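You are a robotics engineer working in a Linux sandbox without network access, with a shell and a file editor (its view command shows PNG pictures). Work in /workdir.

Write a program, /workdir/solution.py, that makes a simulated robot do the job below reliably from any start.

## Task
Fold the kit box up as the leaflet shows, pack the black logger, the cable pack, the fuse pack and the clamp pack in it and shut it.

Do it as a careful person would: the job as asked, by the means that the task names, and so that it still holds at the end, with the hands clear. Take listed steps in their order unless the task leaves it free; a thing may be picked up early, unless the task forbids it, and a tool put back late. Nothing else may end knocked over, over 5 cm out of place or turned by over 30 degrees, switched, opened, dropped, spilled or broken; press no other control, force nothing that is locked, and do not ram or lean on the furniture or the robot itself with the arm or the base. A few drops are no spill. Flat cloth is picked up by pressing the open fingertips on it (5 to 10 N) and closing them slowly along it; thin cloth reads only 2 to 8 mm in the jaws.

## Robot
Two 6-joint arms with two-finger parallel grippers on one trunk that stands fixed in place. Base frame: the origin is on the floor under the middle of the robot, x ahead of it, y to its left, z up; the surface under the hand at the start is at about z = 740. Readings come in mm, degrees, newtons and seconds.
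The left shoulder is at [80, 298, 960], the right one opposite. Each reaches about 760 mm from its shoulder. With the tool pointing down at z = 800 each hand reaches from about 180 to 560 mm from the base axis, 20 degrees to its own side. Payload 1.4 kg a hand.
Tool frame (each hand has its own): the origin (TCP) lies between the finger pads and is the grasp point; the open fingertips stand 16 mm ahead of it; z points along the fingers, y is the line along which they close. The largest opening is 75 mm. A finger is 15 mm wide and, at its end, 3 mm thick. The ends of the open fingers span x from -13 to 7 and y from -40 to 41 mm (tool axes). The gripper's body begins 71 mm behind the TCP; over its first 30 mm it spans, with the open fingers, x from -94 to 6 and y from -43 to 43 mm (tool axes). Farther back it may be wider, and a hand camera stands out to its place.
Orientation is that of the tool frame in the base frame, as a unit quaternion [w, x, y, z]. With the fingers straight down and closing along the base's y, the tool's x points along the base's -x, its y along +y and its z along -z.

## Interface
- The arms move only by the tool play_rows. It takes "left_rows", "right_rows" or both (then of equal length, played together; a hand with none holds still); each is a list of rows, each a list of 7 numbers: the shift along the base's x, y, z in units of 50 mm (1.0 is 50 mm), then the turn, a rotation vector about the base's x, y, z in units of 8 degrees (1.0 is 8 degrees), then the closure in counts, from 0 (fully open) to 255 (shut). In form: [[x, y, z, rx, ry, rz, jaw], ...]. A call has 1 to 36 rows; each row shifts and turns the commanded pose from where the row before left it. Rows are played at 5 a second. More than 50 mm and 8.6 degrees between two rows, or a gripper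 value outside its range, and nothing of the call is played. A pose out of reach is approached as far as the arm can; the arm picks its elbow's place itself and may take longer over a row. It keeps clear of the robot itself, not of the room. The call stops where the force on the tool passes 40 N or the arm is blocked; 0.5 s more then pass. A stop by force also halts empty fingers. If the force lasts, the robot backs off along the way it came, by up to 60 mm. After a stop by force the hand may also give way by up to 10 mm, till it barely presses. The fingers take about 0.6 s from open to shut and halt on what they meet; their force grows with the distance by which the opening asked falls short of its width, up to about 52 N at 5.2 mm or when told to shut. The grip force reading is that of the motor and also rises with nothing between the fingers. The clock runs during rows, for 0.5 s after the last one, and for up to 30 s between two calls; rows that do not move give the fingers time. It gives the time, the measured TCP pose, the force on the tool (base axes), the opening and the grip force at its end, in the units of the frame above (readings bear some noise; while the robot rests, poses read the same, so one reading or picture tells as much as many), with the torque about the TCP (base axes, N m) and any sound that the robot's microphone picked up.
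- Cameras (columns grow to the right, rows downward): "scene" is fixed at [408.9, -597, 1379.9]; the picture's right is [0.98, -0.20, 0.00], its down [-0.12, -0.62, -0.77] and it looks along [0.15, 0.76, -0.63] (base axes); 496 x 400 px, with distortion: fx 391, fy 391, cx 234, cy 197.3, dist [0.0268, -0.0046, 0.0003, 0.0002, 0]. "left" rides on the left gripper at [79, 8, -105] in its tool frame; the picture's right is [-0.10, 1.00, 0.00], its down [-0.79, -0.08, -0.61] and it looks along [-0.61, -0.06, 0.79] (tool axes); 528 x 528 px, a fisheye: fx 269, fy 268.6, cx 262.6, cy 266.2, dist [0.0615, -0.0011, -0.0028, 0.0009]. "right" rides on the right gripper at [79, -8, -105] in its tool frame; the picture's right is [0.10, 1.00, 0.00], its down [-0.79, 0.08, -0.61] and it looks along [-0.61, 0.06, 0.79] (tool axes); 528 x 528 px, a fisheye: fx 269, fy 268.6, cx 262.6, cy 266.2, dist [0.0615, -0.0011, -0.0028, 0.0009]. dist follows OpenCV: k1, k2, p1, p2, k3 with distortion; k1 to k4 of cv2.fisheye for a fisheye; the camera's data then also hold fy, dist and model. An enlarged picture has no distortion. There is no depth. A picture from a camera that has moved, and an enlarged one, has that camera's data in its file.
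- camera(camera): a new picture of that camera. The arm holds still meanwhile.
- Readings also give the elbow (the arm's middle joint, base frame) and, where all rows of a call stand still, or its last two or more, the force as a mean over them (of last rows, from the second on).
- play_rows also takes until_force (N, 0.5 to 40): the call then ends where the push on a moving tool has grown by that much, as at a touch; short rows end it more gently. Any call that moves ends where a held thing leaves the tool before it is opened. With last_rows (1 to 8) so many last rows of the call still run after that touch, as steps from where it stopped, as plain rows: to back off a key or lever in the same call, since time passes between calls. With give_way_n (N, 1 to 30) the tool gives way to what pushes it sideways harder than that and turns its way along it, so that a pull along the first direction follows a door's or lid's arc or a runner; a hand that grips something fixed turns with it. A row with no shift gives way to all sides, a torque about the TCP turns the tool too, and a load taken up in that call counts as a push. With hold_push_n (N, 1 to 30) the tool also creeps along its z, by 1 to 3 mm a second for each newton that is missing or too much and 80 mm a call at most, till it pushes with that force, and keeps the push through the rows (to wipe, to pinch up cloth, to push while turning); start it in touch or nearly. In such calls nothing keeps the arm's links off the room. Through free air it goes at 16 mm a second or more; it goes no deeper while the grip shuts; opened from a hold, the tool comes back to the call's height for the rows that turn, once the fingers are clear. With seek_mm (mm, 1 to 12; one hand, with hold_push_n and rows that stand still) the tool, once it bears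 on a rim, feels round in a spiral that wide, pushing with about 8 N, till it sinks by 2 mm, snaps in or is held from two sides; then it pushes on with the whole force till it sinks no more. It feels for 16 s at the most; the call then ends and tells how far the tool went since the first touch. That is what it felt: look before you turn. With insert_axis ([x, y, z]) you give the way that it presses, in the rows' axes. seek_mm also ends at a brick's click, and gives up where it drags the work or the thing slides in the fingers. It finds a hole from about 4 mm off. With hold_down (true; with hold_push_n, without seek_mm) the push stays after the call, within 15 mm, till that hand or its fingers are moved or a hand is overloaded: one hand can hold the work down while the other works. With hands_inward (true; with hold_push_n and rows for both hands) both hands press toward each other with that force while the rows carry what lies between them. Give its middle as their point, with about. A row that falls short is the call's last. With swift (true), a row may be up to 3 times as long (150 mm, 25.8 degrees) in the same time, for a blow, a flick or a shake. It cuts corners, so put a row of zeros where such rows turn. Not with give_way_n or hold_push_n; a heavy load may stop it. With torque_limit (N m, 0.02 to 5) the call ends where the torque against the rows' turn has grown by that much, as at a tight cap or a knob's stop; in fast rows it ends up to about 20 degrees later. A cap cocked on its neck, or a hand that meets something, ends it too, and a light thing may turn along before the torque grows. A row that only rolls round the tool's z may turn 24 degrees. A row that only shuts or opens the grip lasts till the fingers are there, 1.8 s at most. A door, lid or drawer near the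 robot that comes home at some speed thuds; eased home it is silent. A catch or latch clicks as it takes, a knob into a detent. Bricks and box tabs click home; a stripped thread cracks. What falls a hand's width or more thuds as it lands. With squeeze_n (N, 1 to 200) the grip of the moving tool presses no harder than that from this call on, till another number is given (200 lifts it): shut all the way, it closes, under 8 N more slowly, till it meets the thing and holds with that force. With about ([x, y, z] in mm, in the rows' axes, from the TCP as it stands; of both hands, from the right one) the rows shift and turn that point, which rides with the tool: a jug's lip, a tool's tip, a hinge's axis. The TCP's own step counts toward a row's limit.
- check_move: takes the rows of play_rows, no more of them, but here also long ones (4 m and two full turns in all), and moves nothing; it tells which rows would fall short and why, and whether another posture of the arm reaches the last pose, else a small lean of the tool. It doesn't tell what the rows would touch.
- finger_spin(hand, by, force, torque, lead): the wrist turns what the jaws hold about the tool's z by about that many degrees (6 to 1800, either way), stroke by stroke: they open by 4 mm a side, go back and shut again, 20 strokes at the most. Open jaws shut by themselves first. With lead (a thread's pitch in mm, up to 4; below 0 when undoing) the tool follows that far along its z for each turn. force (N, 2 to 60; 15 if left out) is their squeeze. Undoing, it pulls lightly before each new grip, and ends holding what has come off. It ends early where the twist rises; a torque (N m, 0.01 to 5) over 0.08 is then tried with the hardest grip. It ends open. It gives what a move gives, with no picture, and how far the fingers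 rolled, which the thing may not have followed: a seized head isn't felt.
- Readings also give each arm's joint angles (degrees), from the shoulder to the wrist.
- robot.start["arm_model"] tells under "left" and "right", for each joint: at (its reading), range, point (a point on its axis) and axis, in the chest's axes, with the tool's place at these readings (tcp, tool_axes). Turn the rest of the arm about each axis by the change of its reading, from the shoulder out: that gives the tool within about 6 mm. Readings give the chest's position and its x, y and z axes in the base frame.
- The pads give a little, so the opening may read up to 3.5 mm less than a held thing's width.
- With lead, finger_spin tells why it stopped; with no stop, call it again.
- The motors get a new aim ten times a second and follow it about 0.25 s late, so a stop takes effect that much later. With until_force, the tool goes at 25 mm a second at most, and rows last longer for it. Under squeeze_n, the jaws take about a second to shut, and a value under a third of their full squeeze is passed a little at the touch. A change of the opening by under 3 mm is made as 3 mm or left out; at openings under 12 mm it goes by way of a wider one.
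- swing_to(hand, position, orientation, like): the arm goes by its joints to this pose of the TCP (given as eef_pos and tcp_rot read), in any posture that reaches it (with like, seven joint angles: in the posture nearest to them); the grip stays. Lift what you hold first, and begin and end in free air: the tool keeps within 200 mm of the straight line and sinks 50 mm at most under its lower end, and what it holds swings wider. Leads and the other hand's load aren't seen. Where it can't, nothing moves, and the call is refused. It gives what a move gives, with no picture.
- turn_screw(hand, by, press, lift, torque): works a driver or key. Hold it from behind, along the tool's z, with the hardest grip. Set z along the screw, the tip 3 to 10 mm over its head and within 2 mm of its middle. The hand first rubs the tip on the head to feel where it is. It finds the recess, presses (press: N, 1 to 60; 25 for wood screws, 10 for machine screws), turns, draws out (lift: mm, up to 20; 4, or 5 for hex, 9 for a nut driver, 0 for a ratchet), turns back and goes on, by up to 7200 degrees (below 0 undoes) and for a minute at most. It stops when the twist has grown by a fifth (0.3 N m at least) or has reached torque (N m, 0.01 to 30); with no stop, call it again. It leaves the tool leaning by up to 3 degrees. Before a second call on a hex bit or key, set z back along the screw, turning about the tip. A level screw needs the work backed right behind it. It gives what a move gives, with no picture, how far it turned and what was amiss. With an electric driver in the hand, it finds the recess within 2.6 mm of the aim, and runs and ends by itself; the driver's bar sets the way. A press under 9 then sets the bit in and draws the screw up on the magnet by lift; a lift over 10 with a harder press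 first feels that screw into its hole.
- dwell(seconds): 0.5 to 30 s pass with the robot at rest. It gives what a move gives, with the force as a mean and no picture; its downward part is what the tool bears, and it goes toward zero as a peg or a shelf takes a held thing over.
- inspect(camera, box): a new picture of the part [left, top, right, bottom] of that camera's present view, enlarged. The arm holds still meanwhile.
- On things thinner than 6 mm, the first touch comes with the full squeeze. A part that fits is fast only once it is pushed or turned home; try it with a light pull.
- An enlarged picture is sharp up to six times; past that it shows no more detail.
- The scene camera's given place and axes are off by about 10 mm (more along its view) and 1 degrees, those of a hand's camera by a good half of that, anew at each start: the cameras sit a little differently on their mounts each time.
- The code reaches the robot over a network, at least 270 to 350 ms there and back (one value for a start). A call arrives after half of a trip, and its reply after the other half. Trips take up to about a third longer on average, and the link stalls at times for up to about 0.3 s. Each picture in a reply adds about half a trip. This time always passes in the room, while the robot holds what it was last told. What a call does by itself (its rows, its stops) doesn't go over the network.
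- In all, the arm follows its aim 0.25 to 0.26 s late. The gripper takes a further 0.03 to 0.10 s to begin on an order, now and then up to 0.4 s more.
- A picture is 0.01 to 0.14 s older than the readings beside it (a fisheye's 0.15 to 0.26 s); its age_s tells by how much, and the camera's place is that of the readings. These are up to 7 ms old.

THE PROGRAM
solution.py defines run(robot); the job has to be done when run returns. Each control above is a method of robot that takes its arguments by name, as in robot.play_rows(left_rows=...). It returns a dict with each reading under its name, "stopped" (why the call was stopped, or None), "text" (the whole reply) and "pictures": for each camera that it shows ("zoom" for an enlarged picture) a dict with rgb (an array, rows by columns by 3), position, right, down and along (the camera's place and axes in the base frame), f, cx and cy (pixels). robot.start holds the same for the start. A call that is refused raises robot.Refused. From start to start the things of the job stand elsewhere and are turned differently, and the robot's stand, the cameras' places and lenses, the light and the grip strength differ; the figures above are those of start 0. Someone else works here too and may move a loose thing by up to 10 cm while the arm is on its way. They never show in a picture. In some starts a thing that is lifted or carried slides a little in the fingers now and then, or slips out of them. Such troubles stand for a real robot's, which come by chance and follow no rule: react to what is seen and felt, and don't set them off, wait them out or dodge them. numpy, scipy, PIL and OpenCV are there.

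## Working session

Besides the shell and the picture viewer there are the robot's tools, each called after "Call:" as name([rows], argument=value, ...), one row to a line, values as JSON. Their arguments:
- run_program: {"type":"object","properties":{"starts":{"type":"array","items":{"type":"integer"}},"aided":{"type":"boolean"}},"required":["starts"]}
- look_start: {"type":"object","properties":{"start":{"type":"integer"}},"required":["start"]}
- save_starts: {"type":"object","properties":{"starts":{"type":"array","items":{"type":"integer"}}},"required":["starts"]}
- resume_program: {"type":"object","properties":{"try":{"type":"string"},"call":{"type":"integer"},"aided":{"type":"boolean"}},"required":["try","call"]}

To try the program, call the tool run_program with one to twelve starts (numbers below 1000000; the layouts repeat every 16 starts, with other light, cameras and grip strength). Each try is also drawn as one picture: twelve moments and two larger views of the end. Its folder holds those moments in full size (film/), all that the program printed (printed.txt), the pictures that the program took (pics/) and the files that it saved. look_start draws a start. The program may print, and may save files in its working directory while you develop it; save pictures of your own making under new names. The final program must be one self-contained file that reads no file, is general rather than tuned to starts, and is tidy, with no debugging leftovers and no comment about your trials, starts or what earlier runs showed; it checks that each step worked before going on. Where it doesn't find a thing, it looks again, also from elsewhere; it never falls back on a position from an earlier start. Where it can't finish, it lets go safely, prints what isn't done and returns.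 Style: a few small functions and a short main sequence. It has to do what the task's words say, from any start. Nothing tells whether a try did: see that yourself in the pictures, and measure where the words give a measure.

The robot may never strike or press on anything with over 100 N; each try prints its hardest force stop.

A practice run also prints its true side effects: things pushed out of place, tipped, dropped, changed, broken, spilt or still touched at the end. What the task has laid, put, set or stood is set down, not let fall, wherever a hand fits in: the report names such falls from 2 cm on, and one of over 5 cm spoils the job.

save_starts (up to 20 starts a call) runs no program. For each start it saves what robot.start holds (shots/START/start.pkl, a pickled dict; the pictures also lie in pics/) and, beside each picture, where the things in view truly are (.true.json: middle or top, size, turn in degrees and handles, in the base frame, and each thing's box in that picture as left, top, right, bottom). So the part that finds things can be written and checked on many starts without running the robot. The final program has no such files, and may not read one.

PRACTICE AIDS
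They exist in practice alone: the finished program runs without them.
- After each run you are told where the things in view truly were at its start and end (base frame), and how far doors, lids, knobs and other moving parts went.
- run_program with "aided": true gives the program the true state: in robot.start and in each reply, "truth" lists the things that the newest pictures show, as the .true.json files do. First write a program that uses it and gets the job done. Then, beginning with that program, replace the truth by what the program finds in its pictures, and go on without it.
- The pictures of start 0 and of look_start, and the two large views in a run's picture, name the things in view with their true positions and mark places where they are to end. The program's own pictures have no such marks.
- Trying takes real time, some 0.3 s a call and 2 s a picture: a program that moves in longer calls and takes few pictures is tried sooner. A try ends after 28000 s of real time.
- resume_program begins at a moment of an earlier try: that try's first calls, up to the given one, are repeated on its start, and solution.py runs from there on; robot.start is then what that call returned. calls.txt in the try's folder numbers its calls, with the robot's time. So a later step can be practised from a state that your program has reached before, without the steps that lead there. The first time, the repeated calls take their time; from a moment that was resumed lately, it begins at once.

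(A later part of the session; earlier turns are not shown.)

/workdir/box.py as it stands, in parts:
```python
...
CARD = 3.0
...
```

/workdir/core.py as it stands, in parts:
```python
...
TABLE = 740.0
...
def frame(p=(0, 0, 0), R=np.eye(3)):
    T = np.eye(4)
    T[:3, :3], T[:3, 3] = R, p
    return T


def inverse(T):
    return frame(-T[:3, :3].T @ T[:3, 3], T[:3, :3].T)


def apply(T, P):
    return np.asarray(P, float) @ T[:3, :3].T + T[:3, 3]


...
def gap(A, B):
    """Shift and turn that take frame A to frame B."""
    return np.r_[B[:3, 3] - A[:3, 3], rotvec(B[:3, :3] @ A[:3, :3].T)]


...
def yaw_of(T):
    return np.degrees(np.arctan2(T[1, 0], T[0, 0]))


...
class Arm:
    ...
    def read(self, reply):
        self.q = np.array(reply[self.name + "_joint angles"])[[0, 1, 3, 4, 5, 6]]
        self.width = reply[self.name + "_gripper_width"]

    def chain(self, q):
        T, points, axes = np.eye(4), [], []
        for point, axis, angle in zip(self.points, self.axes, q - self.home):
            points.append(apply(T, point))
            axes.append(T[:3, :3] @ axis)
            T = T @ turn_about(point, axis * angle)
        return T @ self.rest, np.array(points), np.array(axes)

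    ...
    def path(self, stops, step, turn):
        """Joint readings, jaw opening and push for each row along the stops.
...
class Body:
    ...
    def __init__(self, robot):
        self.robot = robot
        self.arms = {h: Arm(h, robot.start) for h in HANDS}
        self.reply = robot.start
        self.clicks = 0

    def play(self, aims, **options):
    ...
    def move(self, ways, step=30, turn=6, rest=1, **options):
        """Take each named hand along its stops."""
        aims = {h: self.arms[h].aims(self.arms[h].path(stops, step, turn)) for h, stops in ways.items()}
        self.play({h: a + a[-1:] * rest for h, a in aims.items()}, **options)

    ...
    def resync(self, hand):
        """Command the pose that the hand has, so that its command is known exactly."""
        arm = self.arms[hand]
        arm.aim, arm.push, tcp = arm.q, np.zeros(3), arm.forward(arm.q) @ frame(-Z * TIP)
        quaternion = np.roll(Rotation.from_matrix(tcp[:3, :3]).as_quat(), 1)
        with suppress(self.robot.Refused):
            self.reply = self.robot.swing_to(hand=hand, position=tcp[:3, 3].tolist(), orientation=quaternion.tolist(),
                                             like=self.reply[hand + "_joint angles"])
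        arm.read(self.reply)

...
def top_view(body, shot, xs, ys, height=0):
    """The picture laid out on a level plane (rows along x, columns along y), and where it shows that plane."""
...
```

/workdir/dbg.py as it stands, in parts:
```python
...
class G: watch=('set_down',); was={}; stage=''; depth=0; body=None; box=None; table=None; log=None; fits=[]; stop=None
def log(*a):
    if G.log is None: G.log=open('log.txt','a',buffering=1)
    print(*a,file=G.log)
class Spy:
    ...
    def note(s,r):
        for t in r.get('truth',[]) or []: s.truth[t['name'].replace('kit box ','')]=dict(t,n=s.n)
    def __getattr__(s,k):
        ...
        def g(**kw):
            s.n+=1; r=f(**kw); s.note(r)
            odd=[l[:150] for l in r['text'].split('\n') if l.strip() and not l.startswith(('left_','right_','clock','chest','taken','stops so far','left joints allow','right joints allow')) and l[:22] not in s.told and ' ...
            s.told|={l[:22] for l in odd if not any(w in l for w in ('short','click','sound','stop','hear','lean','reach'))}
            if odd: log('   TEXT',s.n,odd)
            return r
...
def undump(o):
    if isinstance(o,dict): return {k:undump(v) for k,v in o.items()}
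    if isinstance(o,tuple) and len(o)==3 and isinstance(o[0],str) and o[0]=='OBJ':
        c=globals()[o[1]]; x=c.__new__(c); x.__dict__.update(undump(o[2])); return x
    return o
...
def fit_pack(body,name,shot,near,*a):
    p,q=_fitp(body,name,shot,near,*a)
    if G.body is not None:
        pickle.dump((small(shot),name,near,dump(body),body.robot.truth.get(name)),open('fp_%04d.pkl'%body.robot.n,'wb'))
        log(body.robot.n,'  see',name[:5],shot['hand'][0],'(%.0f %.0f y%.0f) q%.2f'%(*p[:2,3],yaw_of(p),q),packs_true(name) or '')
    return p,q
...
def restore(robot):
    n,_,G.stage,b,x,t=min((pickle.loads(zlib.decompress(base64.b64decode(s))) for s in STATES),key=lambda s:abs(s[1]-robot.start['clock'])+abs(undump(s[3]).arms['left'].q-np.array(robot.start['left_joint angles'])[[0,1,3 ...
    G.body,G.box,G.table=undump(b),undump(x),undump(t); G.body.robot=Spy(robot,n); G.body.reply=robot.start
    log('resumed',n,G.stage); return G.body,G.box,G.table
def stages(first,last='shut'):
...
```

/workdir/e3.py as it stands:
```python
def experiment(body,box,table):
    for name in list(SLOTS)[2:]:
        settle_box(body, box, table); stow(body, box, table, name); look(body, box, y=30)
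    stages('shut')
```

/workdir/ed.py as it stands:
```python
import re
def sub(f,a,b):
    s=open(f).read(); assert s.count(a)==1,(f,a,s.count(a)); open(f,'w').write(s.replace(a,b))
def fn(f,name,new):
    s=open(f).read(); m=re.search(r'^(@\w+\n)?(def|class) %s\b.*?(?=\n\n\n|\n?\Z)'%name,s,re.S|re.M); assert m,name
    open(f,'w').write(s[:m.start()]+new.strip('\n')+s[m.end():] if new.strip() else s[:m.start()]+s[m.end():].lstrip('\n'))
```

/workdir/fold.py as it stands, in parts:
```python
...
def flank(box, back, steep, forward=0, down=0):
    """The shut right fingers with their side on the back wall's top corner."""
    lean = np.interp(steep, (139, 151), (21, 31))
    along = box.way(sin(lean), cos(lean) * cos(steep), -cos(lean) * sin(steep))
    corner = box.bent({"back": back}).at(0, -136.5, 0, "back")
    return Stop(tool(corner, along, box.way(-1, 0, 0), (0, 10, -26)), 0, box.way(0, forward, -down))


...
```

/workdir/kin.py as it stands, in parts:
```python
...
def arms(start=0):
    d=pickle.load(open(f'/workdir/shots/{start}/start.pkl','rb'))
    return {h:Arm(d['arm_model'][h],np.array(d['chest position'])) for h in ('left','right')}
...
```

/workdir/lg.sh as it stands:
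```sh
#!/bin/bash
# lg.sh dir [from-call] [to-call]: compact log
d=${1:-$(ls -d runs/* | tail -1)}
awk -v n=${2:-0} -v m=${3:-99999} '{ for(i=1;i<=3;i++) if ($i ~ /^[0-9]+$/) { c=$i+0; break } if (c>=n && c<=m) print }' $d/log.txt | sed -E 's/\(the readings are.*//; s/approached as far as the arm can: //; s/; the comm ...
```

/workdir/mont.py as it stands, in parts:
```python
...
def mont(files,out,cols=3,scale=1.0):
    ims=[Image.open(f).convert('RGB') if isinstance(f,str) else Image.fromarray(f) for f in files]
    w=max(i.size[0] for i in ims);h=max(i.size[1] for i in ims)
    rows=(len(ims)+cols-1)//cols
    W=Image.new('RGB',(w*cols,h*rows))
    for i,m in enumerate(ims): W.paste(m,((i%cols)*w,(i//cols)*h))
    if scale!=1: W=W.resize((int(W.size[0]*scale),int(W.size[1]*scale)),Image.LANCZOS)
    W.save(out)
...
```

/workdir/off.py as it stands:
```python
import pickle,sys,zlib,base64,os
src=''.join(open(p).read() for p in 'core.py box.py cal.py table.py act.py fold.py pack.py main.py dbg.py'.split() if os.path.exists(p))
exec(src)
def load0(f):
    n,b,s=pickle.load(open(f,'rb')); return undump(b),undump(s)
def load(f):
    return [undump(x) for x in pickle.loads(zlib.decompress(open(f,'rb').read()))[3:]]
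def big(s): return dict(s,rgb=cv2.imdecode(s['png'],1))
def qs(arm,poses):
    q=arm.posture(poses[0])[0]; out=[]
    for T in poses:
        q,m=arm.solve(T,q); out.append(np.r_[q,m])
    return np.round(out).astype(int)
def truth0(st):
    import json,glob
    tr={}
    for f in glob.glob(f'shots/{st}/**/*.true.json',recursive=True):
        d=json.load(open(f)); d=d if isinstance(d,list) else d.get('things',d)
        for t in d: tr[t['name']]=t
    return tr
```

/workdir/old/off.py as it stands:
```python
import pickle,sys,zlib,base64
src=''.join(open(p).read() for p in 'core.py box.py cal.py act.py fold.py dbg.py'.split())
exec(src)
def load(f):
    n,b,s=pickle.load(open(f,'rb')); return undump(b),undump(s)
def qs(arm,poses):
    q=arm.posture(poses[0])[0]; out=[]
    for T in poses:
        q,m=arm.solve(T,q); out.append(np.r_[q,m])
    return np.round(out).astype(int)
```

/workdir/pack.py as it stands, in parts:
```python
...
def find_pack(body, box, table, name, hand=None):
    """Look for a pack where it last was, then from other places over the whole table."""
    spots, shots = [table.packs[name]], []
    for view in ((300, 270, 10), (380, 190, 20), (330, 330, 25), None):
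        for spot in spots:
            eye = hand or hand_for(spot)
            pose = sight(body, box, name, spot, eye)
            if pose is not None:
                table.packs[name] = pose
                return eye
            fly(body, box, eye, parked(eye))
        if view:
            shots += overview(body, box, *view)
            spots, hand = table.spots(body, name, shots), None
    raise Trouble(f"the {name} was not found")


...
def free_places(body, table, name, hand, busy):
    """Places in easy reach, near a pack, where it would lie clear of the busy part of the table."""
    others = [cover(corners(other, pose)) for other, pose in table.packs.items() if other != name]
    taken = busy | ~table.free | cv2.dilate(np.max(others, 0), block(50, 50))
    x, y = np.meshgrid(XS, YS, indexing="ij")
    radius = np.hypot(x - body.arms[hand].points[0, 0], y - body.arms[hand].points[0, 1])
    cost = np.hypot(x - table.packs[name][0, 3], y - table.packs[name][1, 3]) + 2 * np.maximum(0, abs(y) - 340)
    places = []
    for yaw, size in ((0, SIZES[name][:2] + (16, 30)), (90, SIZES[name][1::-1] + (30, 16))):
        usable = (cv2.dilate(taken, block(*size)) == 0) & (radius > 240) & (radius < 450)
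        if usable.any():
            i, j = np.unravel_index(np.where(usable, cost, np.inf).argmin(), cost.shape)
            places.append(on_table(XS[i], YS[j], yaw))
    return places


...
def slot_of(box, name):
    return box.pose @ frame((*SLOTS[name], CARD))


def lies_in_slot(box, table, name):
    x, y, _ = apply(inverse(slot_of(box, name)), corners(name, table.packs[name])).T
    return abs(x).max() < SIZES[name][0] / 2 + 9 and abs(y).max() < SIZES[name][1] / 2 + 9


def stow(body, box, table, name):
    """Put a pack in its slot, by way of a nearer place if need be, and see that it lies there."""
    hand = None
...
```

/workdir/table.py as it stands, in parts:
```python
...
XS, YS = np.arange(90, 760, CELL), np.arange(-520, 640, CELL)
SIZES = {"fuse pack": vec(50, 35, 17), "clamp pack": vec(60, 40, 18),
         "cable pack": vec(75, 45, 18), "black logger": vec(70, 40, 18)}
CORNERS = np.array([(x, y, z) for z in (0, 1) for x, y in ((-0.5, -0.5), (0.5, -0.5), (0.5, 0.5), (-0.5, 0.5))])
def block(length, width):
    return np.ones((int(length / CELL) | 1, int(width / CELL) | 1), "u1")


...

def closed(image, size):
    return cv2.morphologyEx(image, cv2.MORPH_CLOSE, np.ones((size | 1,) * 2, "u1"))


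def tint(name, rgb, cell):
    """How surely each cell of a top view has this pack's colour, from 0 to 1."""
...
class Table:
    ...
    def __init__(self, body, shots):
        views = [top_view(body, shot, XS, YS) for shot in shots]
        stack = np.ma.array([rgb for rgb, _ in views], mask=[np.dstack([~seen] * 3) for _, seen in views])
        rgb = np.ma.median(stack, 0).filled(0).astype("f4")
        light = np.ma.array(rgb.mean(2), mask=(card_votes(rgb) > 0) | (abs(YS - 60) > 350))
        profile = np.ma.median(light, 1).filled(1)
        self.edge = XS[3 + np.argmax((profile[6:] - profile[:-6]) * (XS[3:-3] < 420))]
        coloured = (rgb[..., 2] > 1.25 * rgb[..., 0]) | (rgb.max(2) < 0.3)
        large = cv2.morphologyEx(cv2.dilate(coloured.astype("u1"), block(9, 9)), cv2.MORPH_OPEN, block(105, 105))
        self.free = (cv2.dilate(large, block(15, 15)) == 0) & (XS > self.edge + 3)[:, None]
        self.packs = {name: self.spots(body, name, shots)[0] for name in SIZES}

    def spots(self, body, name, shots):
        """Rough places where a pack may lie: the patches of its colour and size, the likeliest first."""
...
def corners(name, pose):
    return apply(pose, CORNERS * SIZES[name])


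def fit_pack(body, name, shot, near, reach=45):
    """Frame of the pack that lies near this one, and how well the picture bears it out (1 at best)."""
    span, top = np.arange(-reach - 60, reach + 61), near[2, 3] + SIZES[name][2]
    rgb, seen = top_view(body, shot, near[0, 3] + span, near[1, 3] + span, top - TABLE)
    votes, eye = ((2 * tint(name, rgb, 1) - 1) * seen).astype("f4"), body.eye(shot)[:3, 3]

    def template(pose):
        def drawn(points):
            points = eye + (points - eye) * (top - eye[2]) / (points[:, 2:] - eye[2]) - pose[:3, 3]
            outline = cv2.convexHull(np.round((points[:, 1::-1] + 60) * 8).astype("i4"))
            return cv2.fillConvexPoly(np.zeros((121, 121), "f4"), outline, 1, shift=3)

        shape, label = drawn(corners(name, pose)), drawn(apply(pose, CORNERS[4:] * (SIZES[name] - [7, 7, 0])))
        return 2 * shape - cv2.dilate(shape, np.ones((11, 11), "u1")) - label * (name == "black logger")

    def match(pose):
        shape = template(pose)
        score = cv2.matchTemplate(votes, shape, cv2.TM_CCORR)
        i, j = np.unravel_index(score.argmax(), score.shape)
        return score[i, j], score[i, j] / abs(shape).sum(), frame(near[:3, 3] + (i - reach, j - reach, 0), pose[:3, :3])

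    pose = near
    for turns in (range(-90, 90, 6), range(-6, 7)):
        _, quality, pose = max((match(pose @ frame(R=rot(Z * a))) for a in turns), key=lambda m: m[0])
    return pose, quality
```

Call:
resume_program(try="095_start0", call=656, aided=true)

```text
start 0: the program ran to its end; ended at 1722 s after 9 calls; force stops 0; side effects: none; picture: runs/096_start0/film.png
truly, at the start (base frame, mm): kit box middle [523.0, 170.0, 741.0], turned -173.0 degrees; black logger middle [376.0, -225.0, 749.0], turned -36.0 degrees; kit box inside top [524.0, 168.0, 743.0], turned -173.0 degrees; cable pack middle [596.0, -217.0, 749.0], turned 20.0 degrees; fuse pack middle [368.0, 373.0, 748.0], turned 26.0 degrees; clamp pack middle [637.0, 454.0, 749.0], turned 5.0 degrees; kit box right lid wing middle [444.0, -61.0, 741.0], turned to 0.0 degrees (shut 90.0, open 0.0); kit box right back ear middle [421.0, 47.0, 741.0], turned to 0.0 degrees (shut 90.0, open 0.0); kit box right front ear middle [395.0, 268.0, 741.0], turned to -0.0 degrees (shut 90.0, open 0.0); kit box lid middle [549.0, -46.0, 741.0], turned to 0.0 degrees (shut 90.0, open 0.0); kit box right side middle [408.0, 157.0, 741.0], turned to 0.0 degrees (shut 90.0, open 0.0); kit box lid flap middle [560.0, -147.0, 741.0], turned to 0.0 degrees (shut 90.0, open 0.0); kit box back wall middle [536.0, 60.0, 741.0], turned to -0.0 degrees (shut 90.0, open 0.0); kit box wall top middle [507.0, 308.0, 741.0], turned to -0.0 degrees (shut 90.0, open 0.0); kit box front wall middle [511.0, 281.0, 741.0], turned to -0.0 degrees (shut 90.0, open 0.0); kit box inner wall middle [504.0, 336.0, 741.0], turned to -0.0 degrees (shut 90.0, open 0.0)
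truly, at the end (base frame, mm): kit box middle [388.0, 25.0, 741.0], turned -171.0 degrees; black logger middle [373.0, -225.0, 749.0], turned 0.0 degrees; kit box inside top [388.0, 23.0, 743.0], turned -171.0 degrees; cable pack middle [596.0, -217.0, 749.0], turned 20.0 degrees; fuse pack middle [438.0, -13.0, 751.0], turned 8.0 degrees; clamp pack middle [426.0, 51.0, 752.0], turned 5.0 degrees; kit box right lid wing middle [319.0, -109.0, 857.0], turned to 84.2 degrees (shut 90.0, open 0.0); kit box lid flap middle [408.0, -108.0, 939.0], turned to 76.1 degrees (shut 90.0, open 0.0); kit box lid middle [409.0, -113.0, 851.0], turned to 44.4 degrees (shut 90.0, open 0.0); kit box wall top middle [375.0, 107.0, 791.0], turned to 88.1 degrees (shut 90.0, open 0.0); kit box right front ear middle [313.0, 98.0, 766.0], turned to 89.6 degrees (shut 90.0, open 0.0); kit box front wall middle [375.0, 110.0, 766.0], turned to 89.4 degrees (shut 90.0, open 0.0); kit box inner wall middle [376.0, 103.0, 767.0], turned to 91.1 degrees (shut 90.0, open 0.0); kit box right back ear middle [337.0, -66.0, 766.0], turned to 93.1 degrees (shut 90.0, open 0.0); kit box left lid wing middle [495.0, -82.0, 857.0], turned to 82.5 degrees (shut 90.0, open 0.0); kit box back wall middle [404.0, -81.0, 756.0], turned to 36.1 degrees (shut 90.0, open 0.0)
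truly, parts that move: kit box right lid wing turns from 90 (shut) to 0 (open) degrees: 0 at the start, 0 to 153.4 on the way, 84.2 at the end; kit box right back ear turns from 90 (shut) to 0 (open) degrees: 0 at the start, 0 to 164.2 on the way, 93.1 at the end; kit box right front ear turns from 90 (shut) to 0 (open) degrees: -0 at the start, -0 to 90 on the way, 89.6 at the end; kit box lid turns from 90 (shut) to 0 (open) degrees: 0 at the start, 0 to 111.7 on the way, 44.4 at the end; kit box right side turns from 90 (shut) to 0 (open) degrees: 0 at the start, 0 to 89.1 on the way, 89.1 at the end; kit box lid flap turns from 90 (shut) to 0 (open) degrees: 0 at the start, -19.8 to 141.7 on the way, 76.1 at the end; kit box back wall turns from 90 (shut) to 0 (open) degrees: -0 at the start, -1.5 to 88.6 on the way, 36.1 at the end; kit box wall top turns from 90 (shut) to 0 (open) degrees: -0 at the start, -0 to 89.3 on the way, 88.1 at the end
STOPPED pack a pose was out of reach
```

```bash
cd /workdir && ./lg.sh | head -60
```

```text
resumed 656 pack| TEXT 657 ['left hand out of reach, row 6 (row 6: joint 4 at its end (1 is at the shoulder); short by 33.0 mm and 3.0 degrees)']
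STOPPED a pose was out of reach|659 WITHDRAW a pose was out of reach|
```

```bash
cd /workdir && sed -n '652,660p' runs/095_start0/calls.txt | cut -c1-60; tail -1 runs/095_start0/calls.txt; grep -n -i "refus" runs/095_start0/calls.txt | head; python3 -c "
from off import *
print(pickle.loads(zlib.decompress(open('runs/095_start0/ck_0656.pkz','rb').read()))[:2])"; sed -n '654,660p' runs/096_start0/calls.txt | cut -c1-60; sed -n '466,476p' runs/095_start0/calls.txt | cut -c1-60
```

```text
652 1692.0 s camera
653 1698.8 s play_rows
654 1701.9 s play_rows
655 1702.3 s camera
656 1705.1 s play_rows
657 1705.4 s camera
658 1708.0 s play_rows
659 1710.2 s play_rows
660 1716.8 s play_rows
676 1759.0 s play_rows
(656, 1691.6)
654 1700.4 s play_rows
655 1700.8 s camera
656 1703.6 s play_rows
657 1705.6 s play_rows
658 1706.7 s swing_to
659 1707.8 s swing_to
660 1710.3 s play_rows
466 1208.0 s play_rows
467 1209.3 s play_rows
468 1210.9 s play_rows
469 1212.4 s swing_to
470 1213.7 s play_rows
471 1216.6 s play_rows
472 1218.0 s play_rows
473 1222.9 s play_rows
474 1225.8 s play_rows
475 1226.2 s camera
476 1228.5 s play_rows
```

```bash
cd /workdir && python3 - <<'E' && python3 mk.py shut e3.py runs/095_start0/ck_0656.pkz && echo BUILT
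from ed import *
sub('core.py','''        aims = {h: self.arms[h].aims(self.arms[h].path(stops, step, turn)) for h, stops in ways.items()}
''','''        for hand in self.adrift & set(ways):
            self.resync(hand)
        aims = {h: self.arms[h].aims(self.arms[h].path(stops, step, turn)) for h, stops in ways.items()}
''')
sub('core.py','''        self.clicks = 0
''','''        self.clicks, self.adrift = 0, set()
''')
sub('core.py','''        with suppress(self.robot.Refused):
            self.reply = self.robot.swing_to(hand=hand, position=tcp[:3, 3].tolist(), orientation=quaternion.tolist(),
                                             like=self.reply[hand + "_joint angles"])
''','''        self.adrift.add(hand)
        with suppress(self.robot.Refused):
            self.reply = self.robot.swing_to(hand=hand, position=tcp[:3, 3].tolist(), orientation=quaternion.tolist(),
                                             like=self.reply[hand + "_joint angles"])
            self.adrift.remove(hand)
''')
sub('core.py','''so that its command is known exactly."""''','''so that its command is known exactly. Till then it is adrift."""''')
sub('dbg.py',"            s.n+=1; r=f(**kw); s.note(r)\n","""            try: r=f(**kw)
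            except s.Refused as e:
                log(s.n,'REFUSED',k,kw.get('hand',''),str(e)[:110]); raise
            s.n+=1; s.note(r)
""")
sub('dbg.py',"G.body.reply=robot.start\n","G.body.reply=robot.start; G.body.__dict__.setdefault('adrift',set())\n")
sub('dbg.py',"G.body.robot=Spy(robot,n);","n=globals().get('CALL',n); G.body.robot=Spy(robot,n);")
open('e3.py','a').write('CALL=652\n')
E
```

```text
BUILT
```

Call:
resume_program(try="095_start0", call=652, aided=true)

```text
start 0: the program ran to its end; ended at 1832 s after 60 calls; force stops 0; side effects: none; picture: runs/097_start0/film.png
truly, at the start (base frame, mm): kit box middle [523.0, 170.0, 741.0], turned -173.0 degrees; black logger middle [376.0, -225.0, 749.0], turned -36.0 degrees; kit box inside top [524.0, 168.0, 743.0], turned -173.0 degrees; cable pack middle [596.0, -217.0, 749.0], turned 20.0 degrees; fuse pack middle [368.0, 373.0, 748.0], turned 26.0 degrees; clamp pack middle [637.0, 454.0, 749.0], turned 5.0 degrees; kit box right lid wing middle [444.0, -61.0, 741.0], turned to 0.0 degrees (shut 90.0, open 0.0); kit box right back ear middle [421.0, 47.0, 741.0], turned to 0.0 degrees (shut 90.0, open 0.0); kit box right front ear middle [395.0, 268.0, 741.0], turned to -0.0 degrees (shut 90.0, open 0.0); kit box lid middle [549.0, -46.0, 741.0], turned to 0.0 degrees (shut 90.0, open 0.0); kit box right side middle [408.0, 157.0, 741.0], turned to 0.0 degrees (shut 90.0, open 0.0); kit box lid flap middle [560.0, -147.0, 741.0], turned to 0.0 degrees (shut 90.0, open 0.0); kit box back wall middle [536.0, 60.0, 741.0], turned to -0.0 degrees (shut 90.0, open 0.0); kit box wall top middle [507.0, 308.0, 741.0], turned to -0.0 degrees (shut 90.0, open 0.0);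 kit box front wall middle [511.0, 281.0, 741.0], turned to -0.0 degrees (shut 90.0, open 0.0); kit box inner wall middle [504.0, 336.0, 741.0], turned to -0.0 degrees (shut 90.0, open 0.0)
truly, at the end (base frame, mm): kit box middle [388.0, 25.0, 741.0], turned -171.0 degrees; black logger middle [345.0, 40.0, 752.0], turned 9.0 degrees; kit box inside top [388.0, 23.0, 743.0], turned -171.0 degrees; cable pack middle [353.0, -20.0, 752.0], turned 8.0 degrees; fuse pack middle [438.0, -13.0, 751.0], turned 8.0 degrees; clamp pack middle [426.0, 51.0, 752.0], turned 5.0 degrees; kit box right lid wing middle [319.0, -109.0, 857.0], turned to 84.2 degrees (shut 90.0, open 0.0); kit box lid flap middle [409.0, -109.0, 939.0], turned to 76.1 degrees (shut 90.0, open 0.0); kit box lid middle [409.0, -114.0, 851.0], turned to 44.4 degrees (shut 90.0, open 0.0); kit box wall top middle [375.0, 107.0, 791.0], turned to 88.1 degrees (shut 90.0, open 0.0); kit box front wall middle [375.0, 110.0, 766.0], turned to 89.4 degrees (shut 90.0, open 0.0); kit box right front ear middle [313.0, 97.0, 766.0], turned to 89.6 degrees (shut 90.0, open 0.0); kit box inner wall middle [376.0, 103.0, 767.0], turned to 91.1 degrees (shut 90.0, open 0.0); kit box right back ear middle [337.0, -69.0, 766.0], turned to 87.0 degrees (shut 90.0, open 0.0); kit box left lid wing middle [495.0, -82.0, 857.0], turned to 82.5 degrees (shut 90.0, open 0.0); kit box back wall middle [404.0, -81.0, 756.0], turned to 36.1 degrees (shut 90.0, open 0.0)
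truly, parts that move: kit box right lid wing turns from 90 (shut) to 0 (open) degrees: 0 at the start, 0 to 153.4 on the way, 84.2 at the end; kit box right back ear turns from 90 (shut) to 0 (open) degrees: 0 at the start, 0 to 164.2 on the way, 87 at the end; kit box right front ear turns from 90 (shut) to 0 (open) degrees: -0 at the start, -0 to 90 on the way, 89.6 at the end; kit box lid turns from 90 (shut) to 0 (open) degrees: 0 at the start, 0 to 111.7 on the way, 44.4 at the end; kit box right side turns from 90 (shut) to 0 (open) degrees: 0 at the start, 0 to 89.1 on the way, 89.1 at the end; kit box lid flap turns from 90 (shut) to 0 (open) degrees: 0 at the start, -19.8 to 141.7 on the way, 76.1 at the end; kit box back wall turns from 90 (shut) to 0 (open) degrees: -0 at the start, -1.5 to 88.6 on the way, 36.1 at the end; kit box wall top turns from 90 (shut) to 0 (open) degrees: -0 at the start, -0 to 89.3 on the way, 88.1 at the end
STOPPED pack the black logger was not found
```

```bash
cd /workdir && ./lg.sh | head -60
```

```text
resumed 652 pack|655 see cable r (590 -213 y21) q0.79 /(596 -217 749 y20 t0)
657 see cable r (592 -214 y20) q0.83 /(596 -217 749 y20 t0)
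655 pick_up right cable w44.0 jaw71 tilt24
w43.7 r[-2,-1,1] r[1,0,3] 664 see cable r (343 -18 y11) q0.73 /(353 -20 752 y8 t0)
665 look (380 24 9)/(388 25 9) back=38/36~ lid=41/44~ a99
672 see black r (364 -224 y-0) q0.81 /(373 -225 749 y0 t0)
674 see black r (364 -224 y-0) q0.76 /(373 -225 749 y0 t0)
672 pick_up right black w39.6 jaw66 tilt12
w39.6 r[-2,-3,2] r[1,-1,7] 681 see black r (340 45 y11) q0.48 /(345 40 752 y9 t0)
688 see black l (327 20 y-68) q0.40 /(345 40 752 y9 t0)
691 see black l (804 215 y-15) q0.11 /(345 40 752 y9 t0)
698 see black l (338 39 y12) q0.45 /(345 40 752 y9 t0)
701 see black l (804 246 y-8) q-0.06 /(345 40 752 y9 t0)
708 see black l (338 38 y13) q0.44 /(345 40 752 y9 t0)
STOPPED the black logger was not found|709 WITHDRAW the black logger was not found
```

```bash
cd /workdir && cat > fv.py <<'E'
from off import *
ims=[]
for f in sys.argv[1:]:
    s,name,near,b,t=pickle.load(open(f,'rb')); body=undump(b); shot=big(s); span=np.arange(-105,106)
    rgb,seen=top_view(body,shot,near[0,3]+span,near[1,3]+span,near[2,3]+SIZES[name][2]-TABLE)
    p,q=fit_pack(body,name,shot,near); print(f[5:],name,'(%.0f %.0f y%.0f) q%.2f'%(*p[:2,3],yaw_of(p),q),t and (t['centre'],t['yaw']))
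    ims.append(np.vstack([(rgb.clip(0,1)**0.6*255).astype('u1'),np.dstack([(tint(name,rgb,1)*seen*255).astype('u1')]*3)]))
cv2.imwrite('v/a.png',np.hstack(ims)[...,::-1])
E
python3 fv.py runs/097_start0/fp_0{674,681,688,698}.pkl
```

```text
097_start0/fp_0674.pkl black logger (364 -224 y-0) q0.76 ([373.0, -225.0, 749.0], 0.0)
097_start0/fp_0681.pkl black logger (340 45 y11) q0.48 ([345.0, 40.0, 752.0], 9.0)
097_start0/fp_0688.pkl black logger (327 20 y-68) q0.40 ([345.0, 40.0, 752.0], 9.0)
097_start0/fp_0698.pkl black logger (338 39 y12) q0.45 ([345.0, 40.0, 752.0], 9.0)
```

View /workdir/v/a.png

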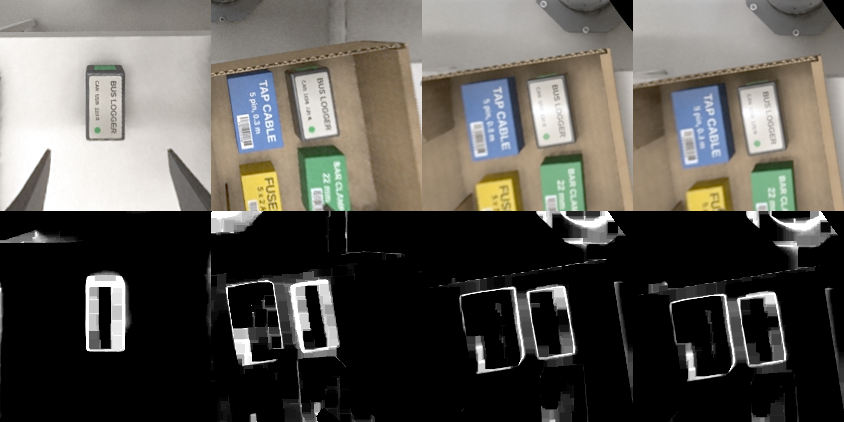

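```bash
cd /workdir && python3 - <<'E'
from ed import *
fn('table.py','tint','''
def tint(name, rgb, cell):
    """How surely each cell of a top view has this pack's colour, from 0 to 1.

    The logger is grey and dark, but for its label, which shows only from close by and against card."""
    shade = rgb.max(-1) / (closed(rgb.max(-1), 36 // cell) + 0.01)
    shares = rgb / (rgb.sum(-1, keepdims=True) + 0.1)
    red, green, blue = np.moveaxis(shares, -1, 0)
    colour = np.ptp(shares, axis=-1)
    against_card = closed(colour, 60) - 0.13 if cell == 1 else -1
    margin = {"fuse pack": np.minimum(green - blue - 0.165, red - green + 0.05),
              "clamp pack": np.minimum(green - red - 0.08, green - blue - 0.02),
              "cable pack": np.minimum(blue - red - 0.12, blue - green - 0.04),
              "black logger": np.minimum(np.maximum(0.15 - shade / 4, against_card), 0.1 - colour)}[name]
    return closed(np.clip(0.5 + margin / 0.08, 0, 1), 8 // cell)
''')
E
python3 fv.py runs/097_start0/fp_0{674,681,688,698}.pkl
```

```text
097_start0/fp_0674.pkl black logger (364 -224 y-0) q0.76 ([373.0, -225.0, 749.0], 0.0)
097_start0/fp_0681.pkl black logger (340 50 y10) q0.52 ([345.0, 40.0, 752.0], 9.0)
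097_start0/fp_0688.pkl black logger (337 36 y9) q0.60 ([345.0, 40.0, 752.0], 9.0)
097_start0/fp_0698.pkl black logger (339 36 y10) q0.61 ([345.0, 40.0, 752.0], 9.0)
```

View /workdir/v/a.png

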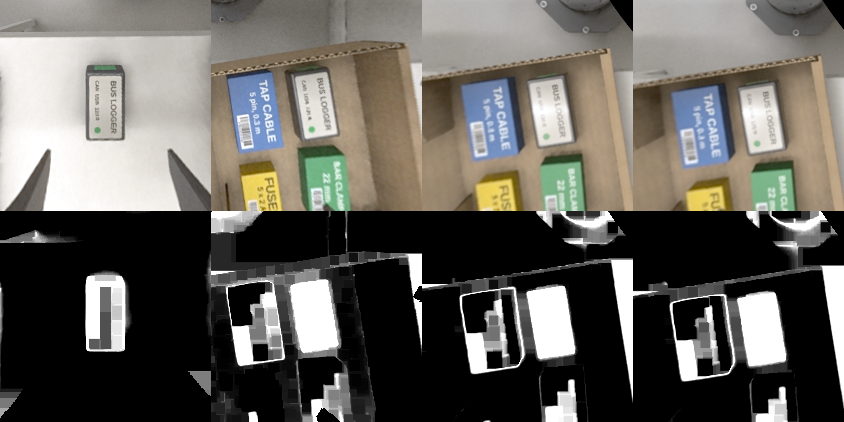

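```bash
cd /workdir && python3 - <<'E'
from ed import *
fn('table.py','tint','''
def colour_shares(rgb):
    return rgb / (rgb.sum(-1, keepdims=True) + 0.1)


def tint(name, rgb, cell):
    """How surely each cell of a top view has this pack's colour, from 0 to 1."""
    shade, shares = rgb.max(-1) / (closed(rgb.max(-1), 36 // cell) + 0.01), colour_shares(rgb)
    red, green, blue = np.moveaxis(shares, -1, 0)
    grey = 0.1 - np.ptp(shares, axis=-1)
    margin = {"fuse pack": np.minimum(green - blue - 0.165, red - green + 0.05),
              "clamp pack": np.minimum(green - red - 0.08, green - blue - 0.02),
              "cable pack": np.minimum(blue - red - 0.12, blue - green - 0.04),
              "black logger": np.minimum(0.15 - shade / 4, grey), "grey": grey}[name]
    return closed(np.clip(0.5 + margin / 0.08, 0, 1), 8 // cell)
''')
sub('table.py','''how well the picture bears it out (1 at best)."""''','''how well the picture bears it out (1 at best).

    The logger shows by its dark rim on the table, but by its grey top against card."""''')
sub('table.py','''    votes, eye = ((2 * tint(name, rgb, 1) - 1) * seen).astype("f4"), body.eye(shot)[:3, 3]
''','''    coloured = np.median(np.ptp(colour_shares(rgb[reach:-reach, reach:-reach]), axis=-1)) > 0.13
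    cue = "grey" if name == "black logger" and coloured else name
    votes, eye = ((2 * tint(cue, rgb, 1) - 1) * seen).astype("f4"), body.eye(shot)[:3, 3]
''')
sub('table.py','''        shape, label = drawn(corners(name, pose)), drawn(apply(pose, CORNERS[4:] * (SIZES[name] - [7, 7, 0])))
        return 2 * shape - cv2.dilate(shape, np.ones((11, 11), "u1")) - label * (name == "black logger")''','''        shape = drawn(corners(name, pose)[4 * (cue == "grey"):])
        label = drawn(apply(pose, CORNERS[4:] * (SIZES[name] - [7, 7, 0]))) * (cue == "black logger")
        return 2 * shape - cv2.dilate(shape, np.ones((11, 11), "u1")) - label''')
sub('table.py','''        self.free = (cv2.dilate(large, block(15, 15)) == 0) & (XS > self.edge + 3)[:, None]
''','''        reach = np.min([distances(arm.points[0]) for arm in body.arms.values()], 0)
        self.free = (cv2.dilate(large, block(15, 15)) == 0) & (XS > self.edge + 3)[:, None] & (reach < 680)
''')
sub('table.py','''def closed(image''','''def distances(point):
    return np.hypot(XS[:, None] - point[0], YS - point[1])


def closed(image''')
sub('pack.py','''    x, y = np.meshgrid(XS, YS, indexing="ij")
    radius = np.hypot(x - body.arms[hand].points[0, 0], y - body.arms[hand].points[0, 1])
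    cost = np.hypot(x - table.packs[name][0, 3], y - table.packs[name][1, 3]) + 2 * np.maximum(0, abs(y) - 340)
''','''    radius = distances(body.arms[hand].points[0])
    cost = distances(table.packs[name][:, 3]) + 2 * np.maximum(0, abs(YS) - 340)
''')
E
python3 fv.py runs/097_start0/fp_0{674,681,688,698}.pkl; python3 - <<'E'
import glob,json
from off import *
for st in range(16):
    t=truth0(st); k=[v for n,v in t.items() if 'leaflet' in n or 'sheet' in n]
    print(st,[ (n[:3],*map(int,t[n]['centre'][:2])) for n in ['kit box']+list(SIZES) if n in t],[n for n in t if not n.startswith('kit box') and n not in SIZES and 'goal' not in n][:3])
E
```

```text
097_start0/fp_0674.pkl black logger (364 -224 y-0) q0.76 ([373.0, -225.0, 749.0], 0.0)
097_start0/fp_0681.pkl black logger (336 43 y10) q0.75 ([345.0, 40.0, 752.0], 9.0)
097_start0/fp_0688.pkl black logger (336 41 y10) q0.85 ([345.0, 40.0, 752.0], 9.0)
097_start0/fp_0698.pkl black logger (338 39 y12) q0.45 ([345.0, 40.0, 752.0], 9.0)
0 [('kit', 523, 170), ('fus', 368, 373), ('cla', 637, 454), ('cab', 596, -217), ('bla', 376, -225)] []
1 [('kit', 454, 86), ('fus', 395, 336), ('cla', 639, 270), ('cab', 532, -316), ('bla', 383, -314)] []
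2 [('kit', 436, 92), ('fus', 467, 374), ('cla', 586, 285), ('cab', 669, -349), ('bla', 360, -265)] []
3 [('kit', 416, 49), ('fus', 496, 299), ('cla', 359, 284), ('cab', 573, -333), ('bla', 327, -356)] []
4 [('kit', 344, 240), ('fus', 381, 515), ('cla', 204, 436), ('cab', 452, -201), ('bla', 242, -141)] []
5 [('kit', 400, 219), ('fus', 475, 432), ('cla', 317, 485), ('cab', 561, -184), ('bla', 360, -154)] []
6 [('kit', 346, 183), ('fus', 247, 402), ('cla', 343, 458), ('cab', 532, -251), ('bla', 345, -209)] []
7 [('kit', 419, 97), ('fus', 284, 385), ('cla', 298, 290), ('cab', 264, -296), ('bla', 368, -261)] []
8 [('kit', 458, 143), ('fus', 287, 111), ('cla', 430, 415), ('cab', 586, -237), ('bla', 324, -292)] []
9 [('kit', 352, 188), ('fus', 430, 445), ('cla', 474, 512), ('cab', 495, -160), ('bla', 377, -212)] []
10 [('kit', 409, 162), ('fus', 255, 391), ('cla', 416, 453), ('cab', 545, -220), ('bla', 234, -200)] []
11 [('kit', 473, 58), ('fus', 401, 353), ('cla', 647, 337), ('cab', 549, -354), ('bla', 418, -344)] []
12 [('kit', 343, 138), ('fus', 481, 389), ('cla', 361, 420), ('cab', 540, -244), ('bla', 287, -247)] []
13 [('kit', 443, 120), ('fus', 352, 429), ('cla', 482, 400), ('cab', 537, -328), ('bla', 343, -296)] []
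14 [('kit', 500, 137), ('fus', 358, 442), ('cla', 553, 472), ('cab', 552, -274), ('bla', 328, -218)] []
15 [('kit', 444, 173), ('fus', 365, 394), ('cla', 549, 433), ('cab', 567, -149), ('bla', 351, -225)] []
```

```bash
cd /workdir && python3 - <<'E' && python3 fv.py runs/097_start0/fp_0{674,698}.pkl && cat > e3.py <<'F' && python3 mk.py shut e3.py runs/097_start0/ck_0669.pkz && echo BUILT
from ed import *
sub('table.py','np.median(np.ptp(colour_shares(rgb[reach:-reach, reach:-reach]), axis=-1)) > 0.13','np.mean(np.ptp(colour_shares(rgb[reach:-reach, reach:-reach]), axis=-1) > 0.13) > 0.38')
fn('pack.py','lies_in_slot','''
def lies_in_slot(box, table, name):
    """Whether a pack lies near its slot, and clear of where the wings and the flap come down."""
    pose = table.packs[name]
    x, y, _ = apply(inverse(box.pose), corners(name, pose)).T
    return np.linalg.norm(gap(slot_of(box, name), pose)[:2]) < 15 and abs(x).max() < 82 and abs(y).max() < 69
''')
sub('pack.py','''            spots, hand = table.spots(body, name, shots), None
''','''            spots, hand = table.spots(body, name, shots) + [box.pose @ frame(Z * CARD)], None
''')
E
def experiment(body,box,table):
    for name in list(SLOTS)[3:]:
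        settle_box(body, box, table); stow(body, box, table, name); look(body, box, y=30)
    stages('shut')
F
```

```text
097_start0/fp_0674.pkl black logger (364 -224 y-0) q0.76 ([373.0, -225.0, 749.0], 0.0)
097_start0/fp_0698.pkl black logger (337 41 y10) q0.84 ([345.0, 40.0, 752.0], 9.0)
BUILT
```

Call:
resume_program(try="097_start0", call=669, aided=true)

```text
start 0: the program ran to its end; ended at 2142 s after 163 calls; force stops 0; side effects: none; picture: runs/098_start0/film.png
truly, at the start (base frame, mm): kit box middle [523.0, 170.0, 741.0], turned -173.0 degrees; black logger middle [376.0, -225.0, 749.0], turned -36.0 degrees; kit box inside top [524.0, 168.0, 743.0], turned -173.0 degrees; cable pack middle [596.0, -217.0, 749.0], turned 20.0 degrees; fuse pack middle [368.0, 373.0, 748.0], turned 26.0 degrees; clamp pack middle [637.0, 454.0, 749.0], turned 5.0 degrees; kit box right lid wing middle [444.0, -61.0, 741.0], turned to 0.0 degrees (shut 90.0, open 0.0); kit box right back ear middle [421.0, 47.0, 741.0], turned to 0.0 degrees (shut 90.0, open 0.0); kit box right front ear middle [395.0, 268.0, 741.0], turned to -0.0 degrees (shut 90.0, open 0.0); kit box lid middle [549.0, -46.0, 741.0], turned to 0.0 degrees (shut 90.0, open 0.0); kit box right side middle [408.0, 157.0, 741.0], turned to 0.0 degrees (shut 90.0, open 0.0); kit box lid flap middle [560.0, -147.0, 741.0], turned to 0.0 degrees (shut 90.0, open 0.0); kit box back wall middle [536.0, 60.0, 741.0], turned to -0.0 degrees (shut 90.0, open 0.0); kit box wall top middle [507.0, 308.0, 741.0], turned to -0.0 degrees (shut 90.0, open 0.0); kit box front wall middle [511.0, 281.0, 741.0], turned to -0.0 degrees (shut 90.0, open 0.0); kit box inner wall middle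 [504.0, 336.0, 741.0], turned to -0.0 degrees (shut 90.0, open 0.0)
truly, at the end (base frame, mm): kit box middle [391.0, 91.0, 741.0], turned -168.0 degrees; black logger middle [349.0, 104.0, 752.0], turned 14.0 degrees; kit box inside top [391.0, 89.0, 743.0], turned -168.0 degrees; cable pack middle [359.0, 44.0, 752.0], turned 12.0 degrees; fuse pack middle [445.0, 57.0, 751.0], turned 11.0 degrees; clamp pack middle [430.0, 125.0, 752.0], turned 9.0 degrees; kit box wall top middle [373.0, 172.0, 791.0], turned to 83.0 degrees (shut 90.0, open 0.0); kit box right front ear middle [312.0, 159.0, 767.0], turned to 89.6 degrees (shut 90.0, open 0.0); kit box front wall middle [373.0, 176.0, 766.0], turned to 89.5 degrees (shut 90.0, open 0.0); kit box inner wall middle [374.0, 169.0, 767.0], turned to 96.1 degrees (shut 90.0, open 0.0); kit box right lid wing middle [327.0, -36.0, 861.0], turned to 84.0 degrees (shut 90.0, open 0.0); kit box lid flap middle [416.0, -24.0, 944.0], turned to 76.3 degrees (shut 90.0, open 0.0); kit box right side middle [301.0, 71.0, 766.0], turned to 88.9 degrees (shut 90.0, open 0.0); kit box lid middle [418.0, -36.0, 856.0], turned to 42.5 degrees (shut 90.0, open 0.0); kit box left side middle [481.0, 110.0, 766.0], turned to 88.7 degrees (shut 90.0, open 0.0); kit box right back ear middle [345.0, -3.0, 767.0], turned to 93.4 degrees (shut 90.0, open 0.0)
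truly, parts that move: kit box right lid wing turns from 90 (shut) to 0 (open) degrees: 0 at the start, 0 to 84.2 on the way, 84 at the end; kit box right back ear turns from 90 (shut) to 0 (open) degrees: 0 at the start, 0 to 101.9 on the way, 93.4 at the end; kit box right front ear turns from 90 (shut) to 0 (open) degrees: -0 at the start, -0 to 90.7 on the way, 89.6 at the end; kit box lid turns from 90 (shut) to 0 (open) degrees: 0 at the start, 0 to 50.6 on the way, 42.5 at the end; kit box right side turns from 90 (shut) to 0 (open) degrees: 0 at the start, 0 to 89.1 on the way, 88.9 at the end; kit box lid flap turns from 90 (shut) to 0 (open) degrees: 0 at the start, 0 to 78.1 on the way, 76.3 at the end; kit box back wall turns from 90 (shut) to 0 (open) degrees: -0 at the start, -0 to 90.9 on the way, 42.8 at the end; kit box wall top turns from 90 (shut) to 0 (open) degrees: -0 at the start, -0 to 88.1 on the way, 83 at the end
STOPPED shut the lid would not stay shut
```

```bash
cd /workdir && ./lg.sh | head -50
```

```text
resumed 669 pack|672 see black r (364 -224 y1) q0.78 /(373 -225 749 y0 t0)
674 see black r (363 -224 y1) q0.78 /(373 -225 749 y0 t0)
672 pick_up right black w39.2 jaw66 tilt12
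w39.2 r[-2,-4,2] r[1,-1,8] 681 see black r (337 41 y10) q0.85 /(347 39 752 y9 t0)
682 look (379 24 9)/(388 25 9) back=41/36~ lid=39/44~ a98
== shut call 686 t1771
 TEXT 691 ['the right forearm leant on something, up to 10 N']
687 lower_lid /(404 26 7 t1) back=/91 lid=/41 flap=/76 w-=/84~ w+=/82~
 TEXT 693 ['the right forearm leant on something, up to 11 N']
 TEXT 694 ['the right forearm leant on something, up to 15 N']
 TEXT 695 ['left hand out of reach, row 1 (row 1: the arm would meet the other arm; short by 13.0 mm and 2.0 degrees)', 'the right forearm leant on something, up to 15 N', 'stopped in row 1 (left hand): the arm was blocked (arm near the other arm)
 TEXT 696 ['the right forearm leant on something, up to 6 N']
692 tuck_flap TROUBLE w0/0|697 WITHDRAW stopped in row 1 (left hand): the arm was blocked (arm near the other
703 look (388 75 8)/(397 76 7) back=47/44~ flap=74/76 w+=80/77 a97
w9.2 711 look (381 32 10)/(389 33 9) flap=78/76 a98
 TEXT 719 ['the right forearm leant on something, up to 12 N']
716 lower_lid /(398 33 11 t1) back=/91| TEXT 721 ['the right forearm leant on something, up to 12 N']
 TEXT 722 ['the right forearm leant on something, up to 14 N']
 TEXT 723 ['the right forearm leant on something, up to 17 N']
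720 tuck_flap /(397 70 15)| TEXT 725 ['the right forearm leant on something, up to 24 N', 'stopped in row 4 (right hand): the arm was blocked (forearm on something outside)
 TEXT 726 ['the right forearm leant on something, up to 5 N']
724 roll_lid_home TROUBLE w0/0|727 WITHDRAW stopped in row 4 (right hand): the arm was blocked (forearm on somethi
733 look (382 91 13)/(391 90 13) back=44/43 a97,97,97
w8.9 741 look (382 32 10)/(390 33 10) w+=76/75 a98
 TEXT 749 ['the right forearm leant on something, up to 12 N']
746 lower_lid /(398 33 11 t1) back=/91| TEXT 751 ['the right forearm leant on something, up to 12 N']
 TEXT 752 ['the right forearm leant on something, up to 15 N']
 TEXT 753 ['the right forearm leant on something, up to 18 N']
750 tuck_flap /(399 68 15)| TEXT 755 ['the right forearm leant on something, up to 24 N', 'stopped in row 4 (right hand): the arm was blocked (forearm on something outside)
 TEXT 756 ['the right forearm leant on something, up to 6 N']
754 roll_lid_home TROUBLE w1/0|757 WITHDRAW stopped in row 4 (right hand): the arm was blocked (forearm on somethi
763 look (380 82 13)/(390 83 12) back=46/44~ a97,97,97
w8.9 771 look (383 31 10)/(391 32 10) a98
 TEXT 780 ['the right forearm leant on something, up to 11 N']
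776 lower_lid /(401 32 11 t1) back=/91| TEXT 782 ['the right forearm leant on something, up to 11 N']
 TEXT 783 ['the right forearm leant on something, up to 15 N']
 TEXT 784 ['the right forearm leant on something, up to 18 N']
781 tuck_flap /(401 70 15)| TEXT 786 ['the right forearm leant on something, up to 23 N', 'stopped in row 4 (right hand): the arm was blocked (forearm on something outside)
 TEXT 787 ['the right forearm leant on something, up to 6 N']
 TEXT 788 ['the right forearm leant on something, up to 5 N']
785 roll_lid_home TROUBLE w0/0|788 WITHDRAW stopped in row 4 (right hand): the arm was blocked (forearm on somethi
794 look (383 88 13)/(393 89 13) back=46/43~ a96,97,97
w8.9 803 look (385 32 10)/(392 33 10) a98
 TEXT 811 ['the right forearm leant on something, up to 11 N']
808 lower_lid /(403 34 11 t1) back=/91| TEXT 813 ['the right forearm leant on something, up to 11 N']
 TEXT 814 ['the right forearm leant on something, up to 14 N']
 TEXT 815 ['the right forearm leant on something, up to 17 N']
812 tuck_flap /(400 71 15)| TEXT 817 ['the right forearm leant on something, up to 23 N', 'stopped in row 4 (right hand): the arm was blocked (forearm on something outside)
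 TEXT 818 ['the right forearm leant on something, up to 6 N']
816 roll_lid_home TROUBLE w0/0|819 WITHDRAW stopped in row 4 (right hand): the arm was blocked (forearm on somethi
```

```bash
cd /workdir && ls runs/098_start0/pics | grep scene | tr '\n' ' '; cat mont.py | head -20; cat > x2.py <<'E'
from off import *
body,box,table=load('runs/098_start0/ck_0686.pkz'); a=body.arms['right']
poses=[flank(box,b,s).pose for b,s in ((33,36),(60,58),(92,80),(92,100),(92,115),(92,129),(92,137),(92,151))]
for q,T in zip(qs(a,poses),poses):
    T2,p,ax=a.chain(q[:6].astype(float)); print(q,*apply(inverse(box.pose),np.vstack([p[2:],T[:3,3]])).round())
E
python3 x2.py
```

```text
763_scene.json 763_scene.png 791_scene.json 791_scene.png 795_scene.json 795_scene.png 821_scene.json 821_scene.png 825_scene.json 825_scene.png 852_scene.json 852_scene.png 856_scene.json 856_scene.png 883_scene.json 883_scene.png 887_scene.json 887_scene.png import sys
from PIL import Image
def mont(files,out,cols=3,scale=1.0):
    ims=[Image.open(f).convert('RGB') if isinstance(f,str) else Image.fromarray(f) for f in files]
    w=max(i.size[0] for i in ims);h=max(i.size[1] for i in ims)
    rows=(len(ims)+cols-1)//cols
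    W=Image.new('RGB',(w*cols,h*rows))
    for i,m in enumerate(ims): W.paste(m,((i%cols)*w,(i//cols)*h))
    if scale!=1: W=W.resize((int(W.size[0]*scale),int(W.size[1]*scale)),Image.LANCZOS)
    W.save(out)
if __name__=='__main__':
    mont(sys.argv[3:],'/workdir/v/a.png',int(sys.argv[1]),float(sys.argv[2]))
[  9  45 125 -25  40  27   0] [-159. -270.  407.] [ -57. -270.  176.] [  18. -270.  138.] [  -2. -243.   97.] [   9. -115.    5.]
[ 18  34 122  -7  64  22   0] [-200. -244.  439.] [ -47. -219.  239.] [  24. -208.  196.] [   4. -196.  149.] [   9. -108.   18.]
[ 31  32 113  10  88  24   0] [-217. -210.  444.] [ -41. -139.  278.] [  21. -114.  227.] [   1. -120.  179.] [  9. -92.  26.]
[ 38  38 101  25 107  25   0] [-206. -182.  428.] [-26. -81. 283.] [ 25. -53. 222.] [  5. -76. 179.] [   9. -100.   29.]
[ 43  45  90  38 121  28   0] [-194. -155.  407.] [-16. -34. 276.] [ 24.  -7. 207.] [  5. -42. 172.] [   9. -106.   34.]
[ 47  54  78  53 132  33   0] [-182. -126.  375.] [ -7.  11. 256.] [ 19.  31. 179.] [  1. -13. 156.] [   9. -109.   39.]
[ 48  61  69  64 138  37   0] [-171. -112.  348.] [  5.  31. 237.] [ 21.  43. 155.] [  3.  -5. 142.] [   9. -111.   42.]
[ 53  65  68  65 152  38   0] [-179.  -90.  332.] [-21.  63. 208.] [-11.  73. 126.] [-20.  21. 122.] [  13. -111.   49.]
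```

```bash
cd /workdir && python3 - <<'E'
from PIL import Image
from mont import mont
import numpy as np
ims=[np.array(Image.open(f'runs/098_start0/pics/{n}_scene.png').convert('RGB').crop((60,40,400,340)).resize((510,450),Image.LANCZOS)) for n in (763,795)]
mont(ims,'v/a.png',2)
E
grep -l "flank\|def flank" old/*.py old/exps/*.py | tr '\n' ' '; grep -n "def flank" -A8 old/fold.py | cut -c1-170; grep -n "def lower_lid" -A14 old/fold.py | cut -c1-190
```

```text
old/fold.py old/exps/a21.py old/exps/e51.py 321:def flank(box, back, steep, forward=0, down=0):
322-    """Shut fingers with their side on the back wall's top corner."""
323-    lean = np.interp(steep, (60, 120), (15, 42))
324-    along = box.way(sin(lean), cos(lean) * cos(steep), -cos(lean) * sin(steep))
325-    corner = box.bent({"back": back}).at(0, -136.5, 0, "back")
326-    return Stop(tool(corner, along, box.way(-1, 0, 0), (0, 10, -26)), 0, box.way(0, forward, -down))
327-
328-
329-def at_front(box, y, z, force=0):
333:def lower_lid(body, box):
334-    back = box.angles["back"]
335-    go(body, "left", at_front(box, 98, 30).pose, 0); tell(body,box,'left','at')
336-    start = at_height(flank(box, back - 8, 36).pose, 7)
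337-    body.move({"right": way_to(body, "right", backed(start, 140), 0, 200) + [Stop(backed(start, d)) for d in (30, 10, 0)]}, step=40, turn=8)
338-    tell(body,box,'right','at')
339-    path = [flank(box, b, np.interp(b, (back - 8, 90), (36, 80)), np.interp(b, (back, back + 25), (0, 5))) for b in steps(back, 92, 6)]
340-    path += [flank(box, 92, s, 5, np.interp(s, (90, 130), (0, 7))) for s in steps(85, 124)]
341-    body.move({"right": path, "left": [at_front(box, 91, 30, 3)]}, rest=2); tell(body,box,'right','up'); tell(body,box,'left'); snap2(body)
342-
343-
344-def tuck(body, box):
345-    body.move({"right": [flank(box, 92, 124, f, 7) for f in (2, 0)], "left": [at_front(box, y, z) for y, z in ((92, 30), (98, 34), (98, 46), (96, 60))]}, step=12); tell(body,box,'left','
346-    path = ((90, 60, 0), (85, 60, 1), (80, 60, 3), (75, 60, 4), (70, 60, 5))
347-    body.move({"left": [at_front(box, *p) for p in path], "right": [flank(box, 92, 124, p[2], 7) for p in path]}, rest=2); tell(body,box,'left','flap'); snap2(body)
```

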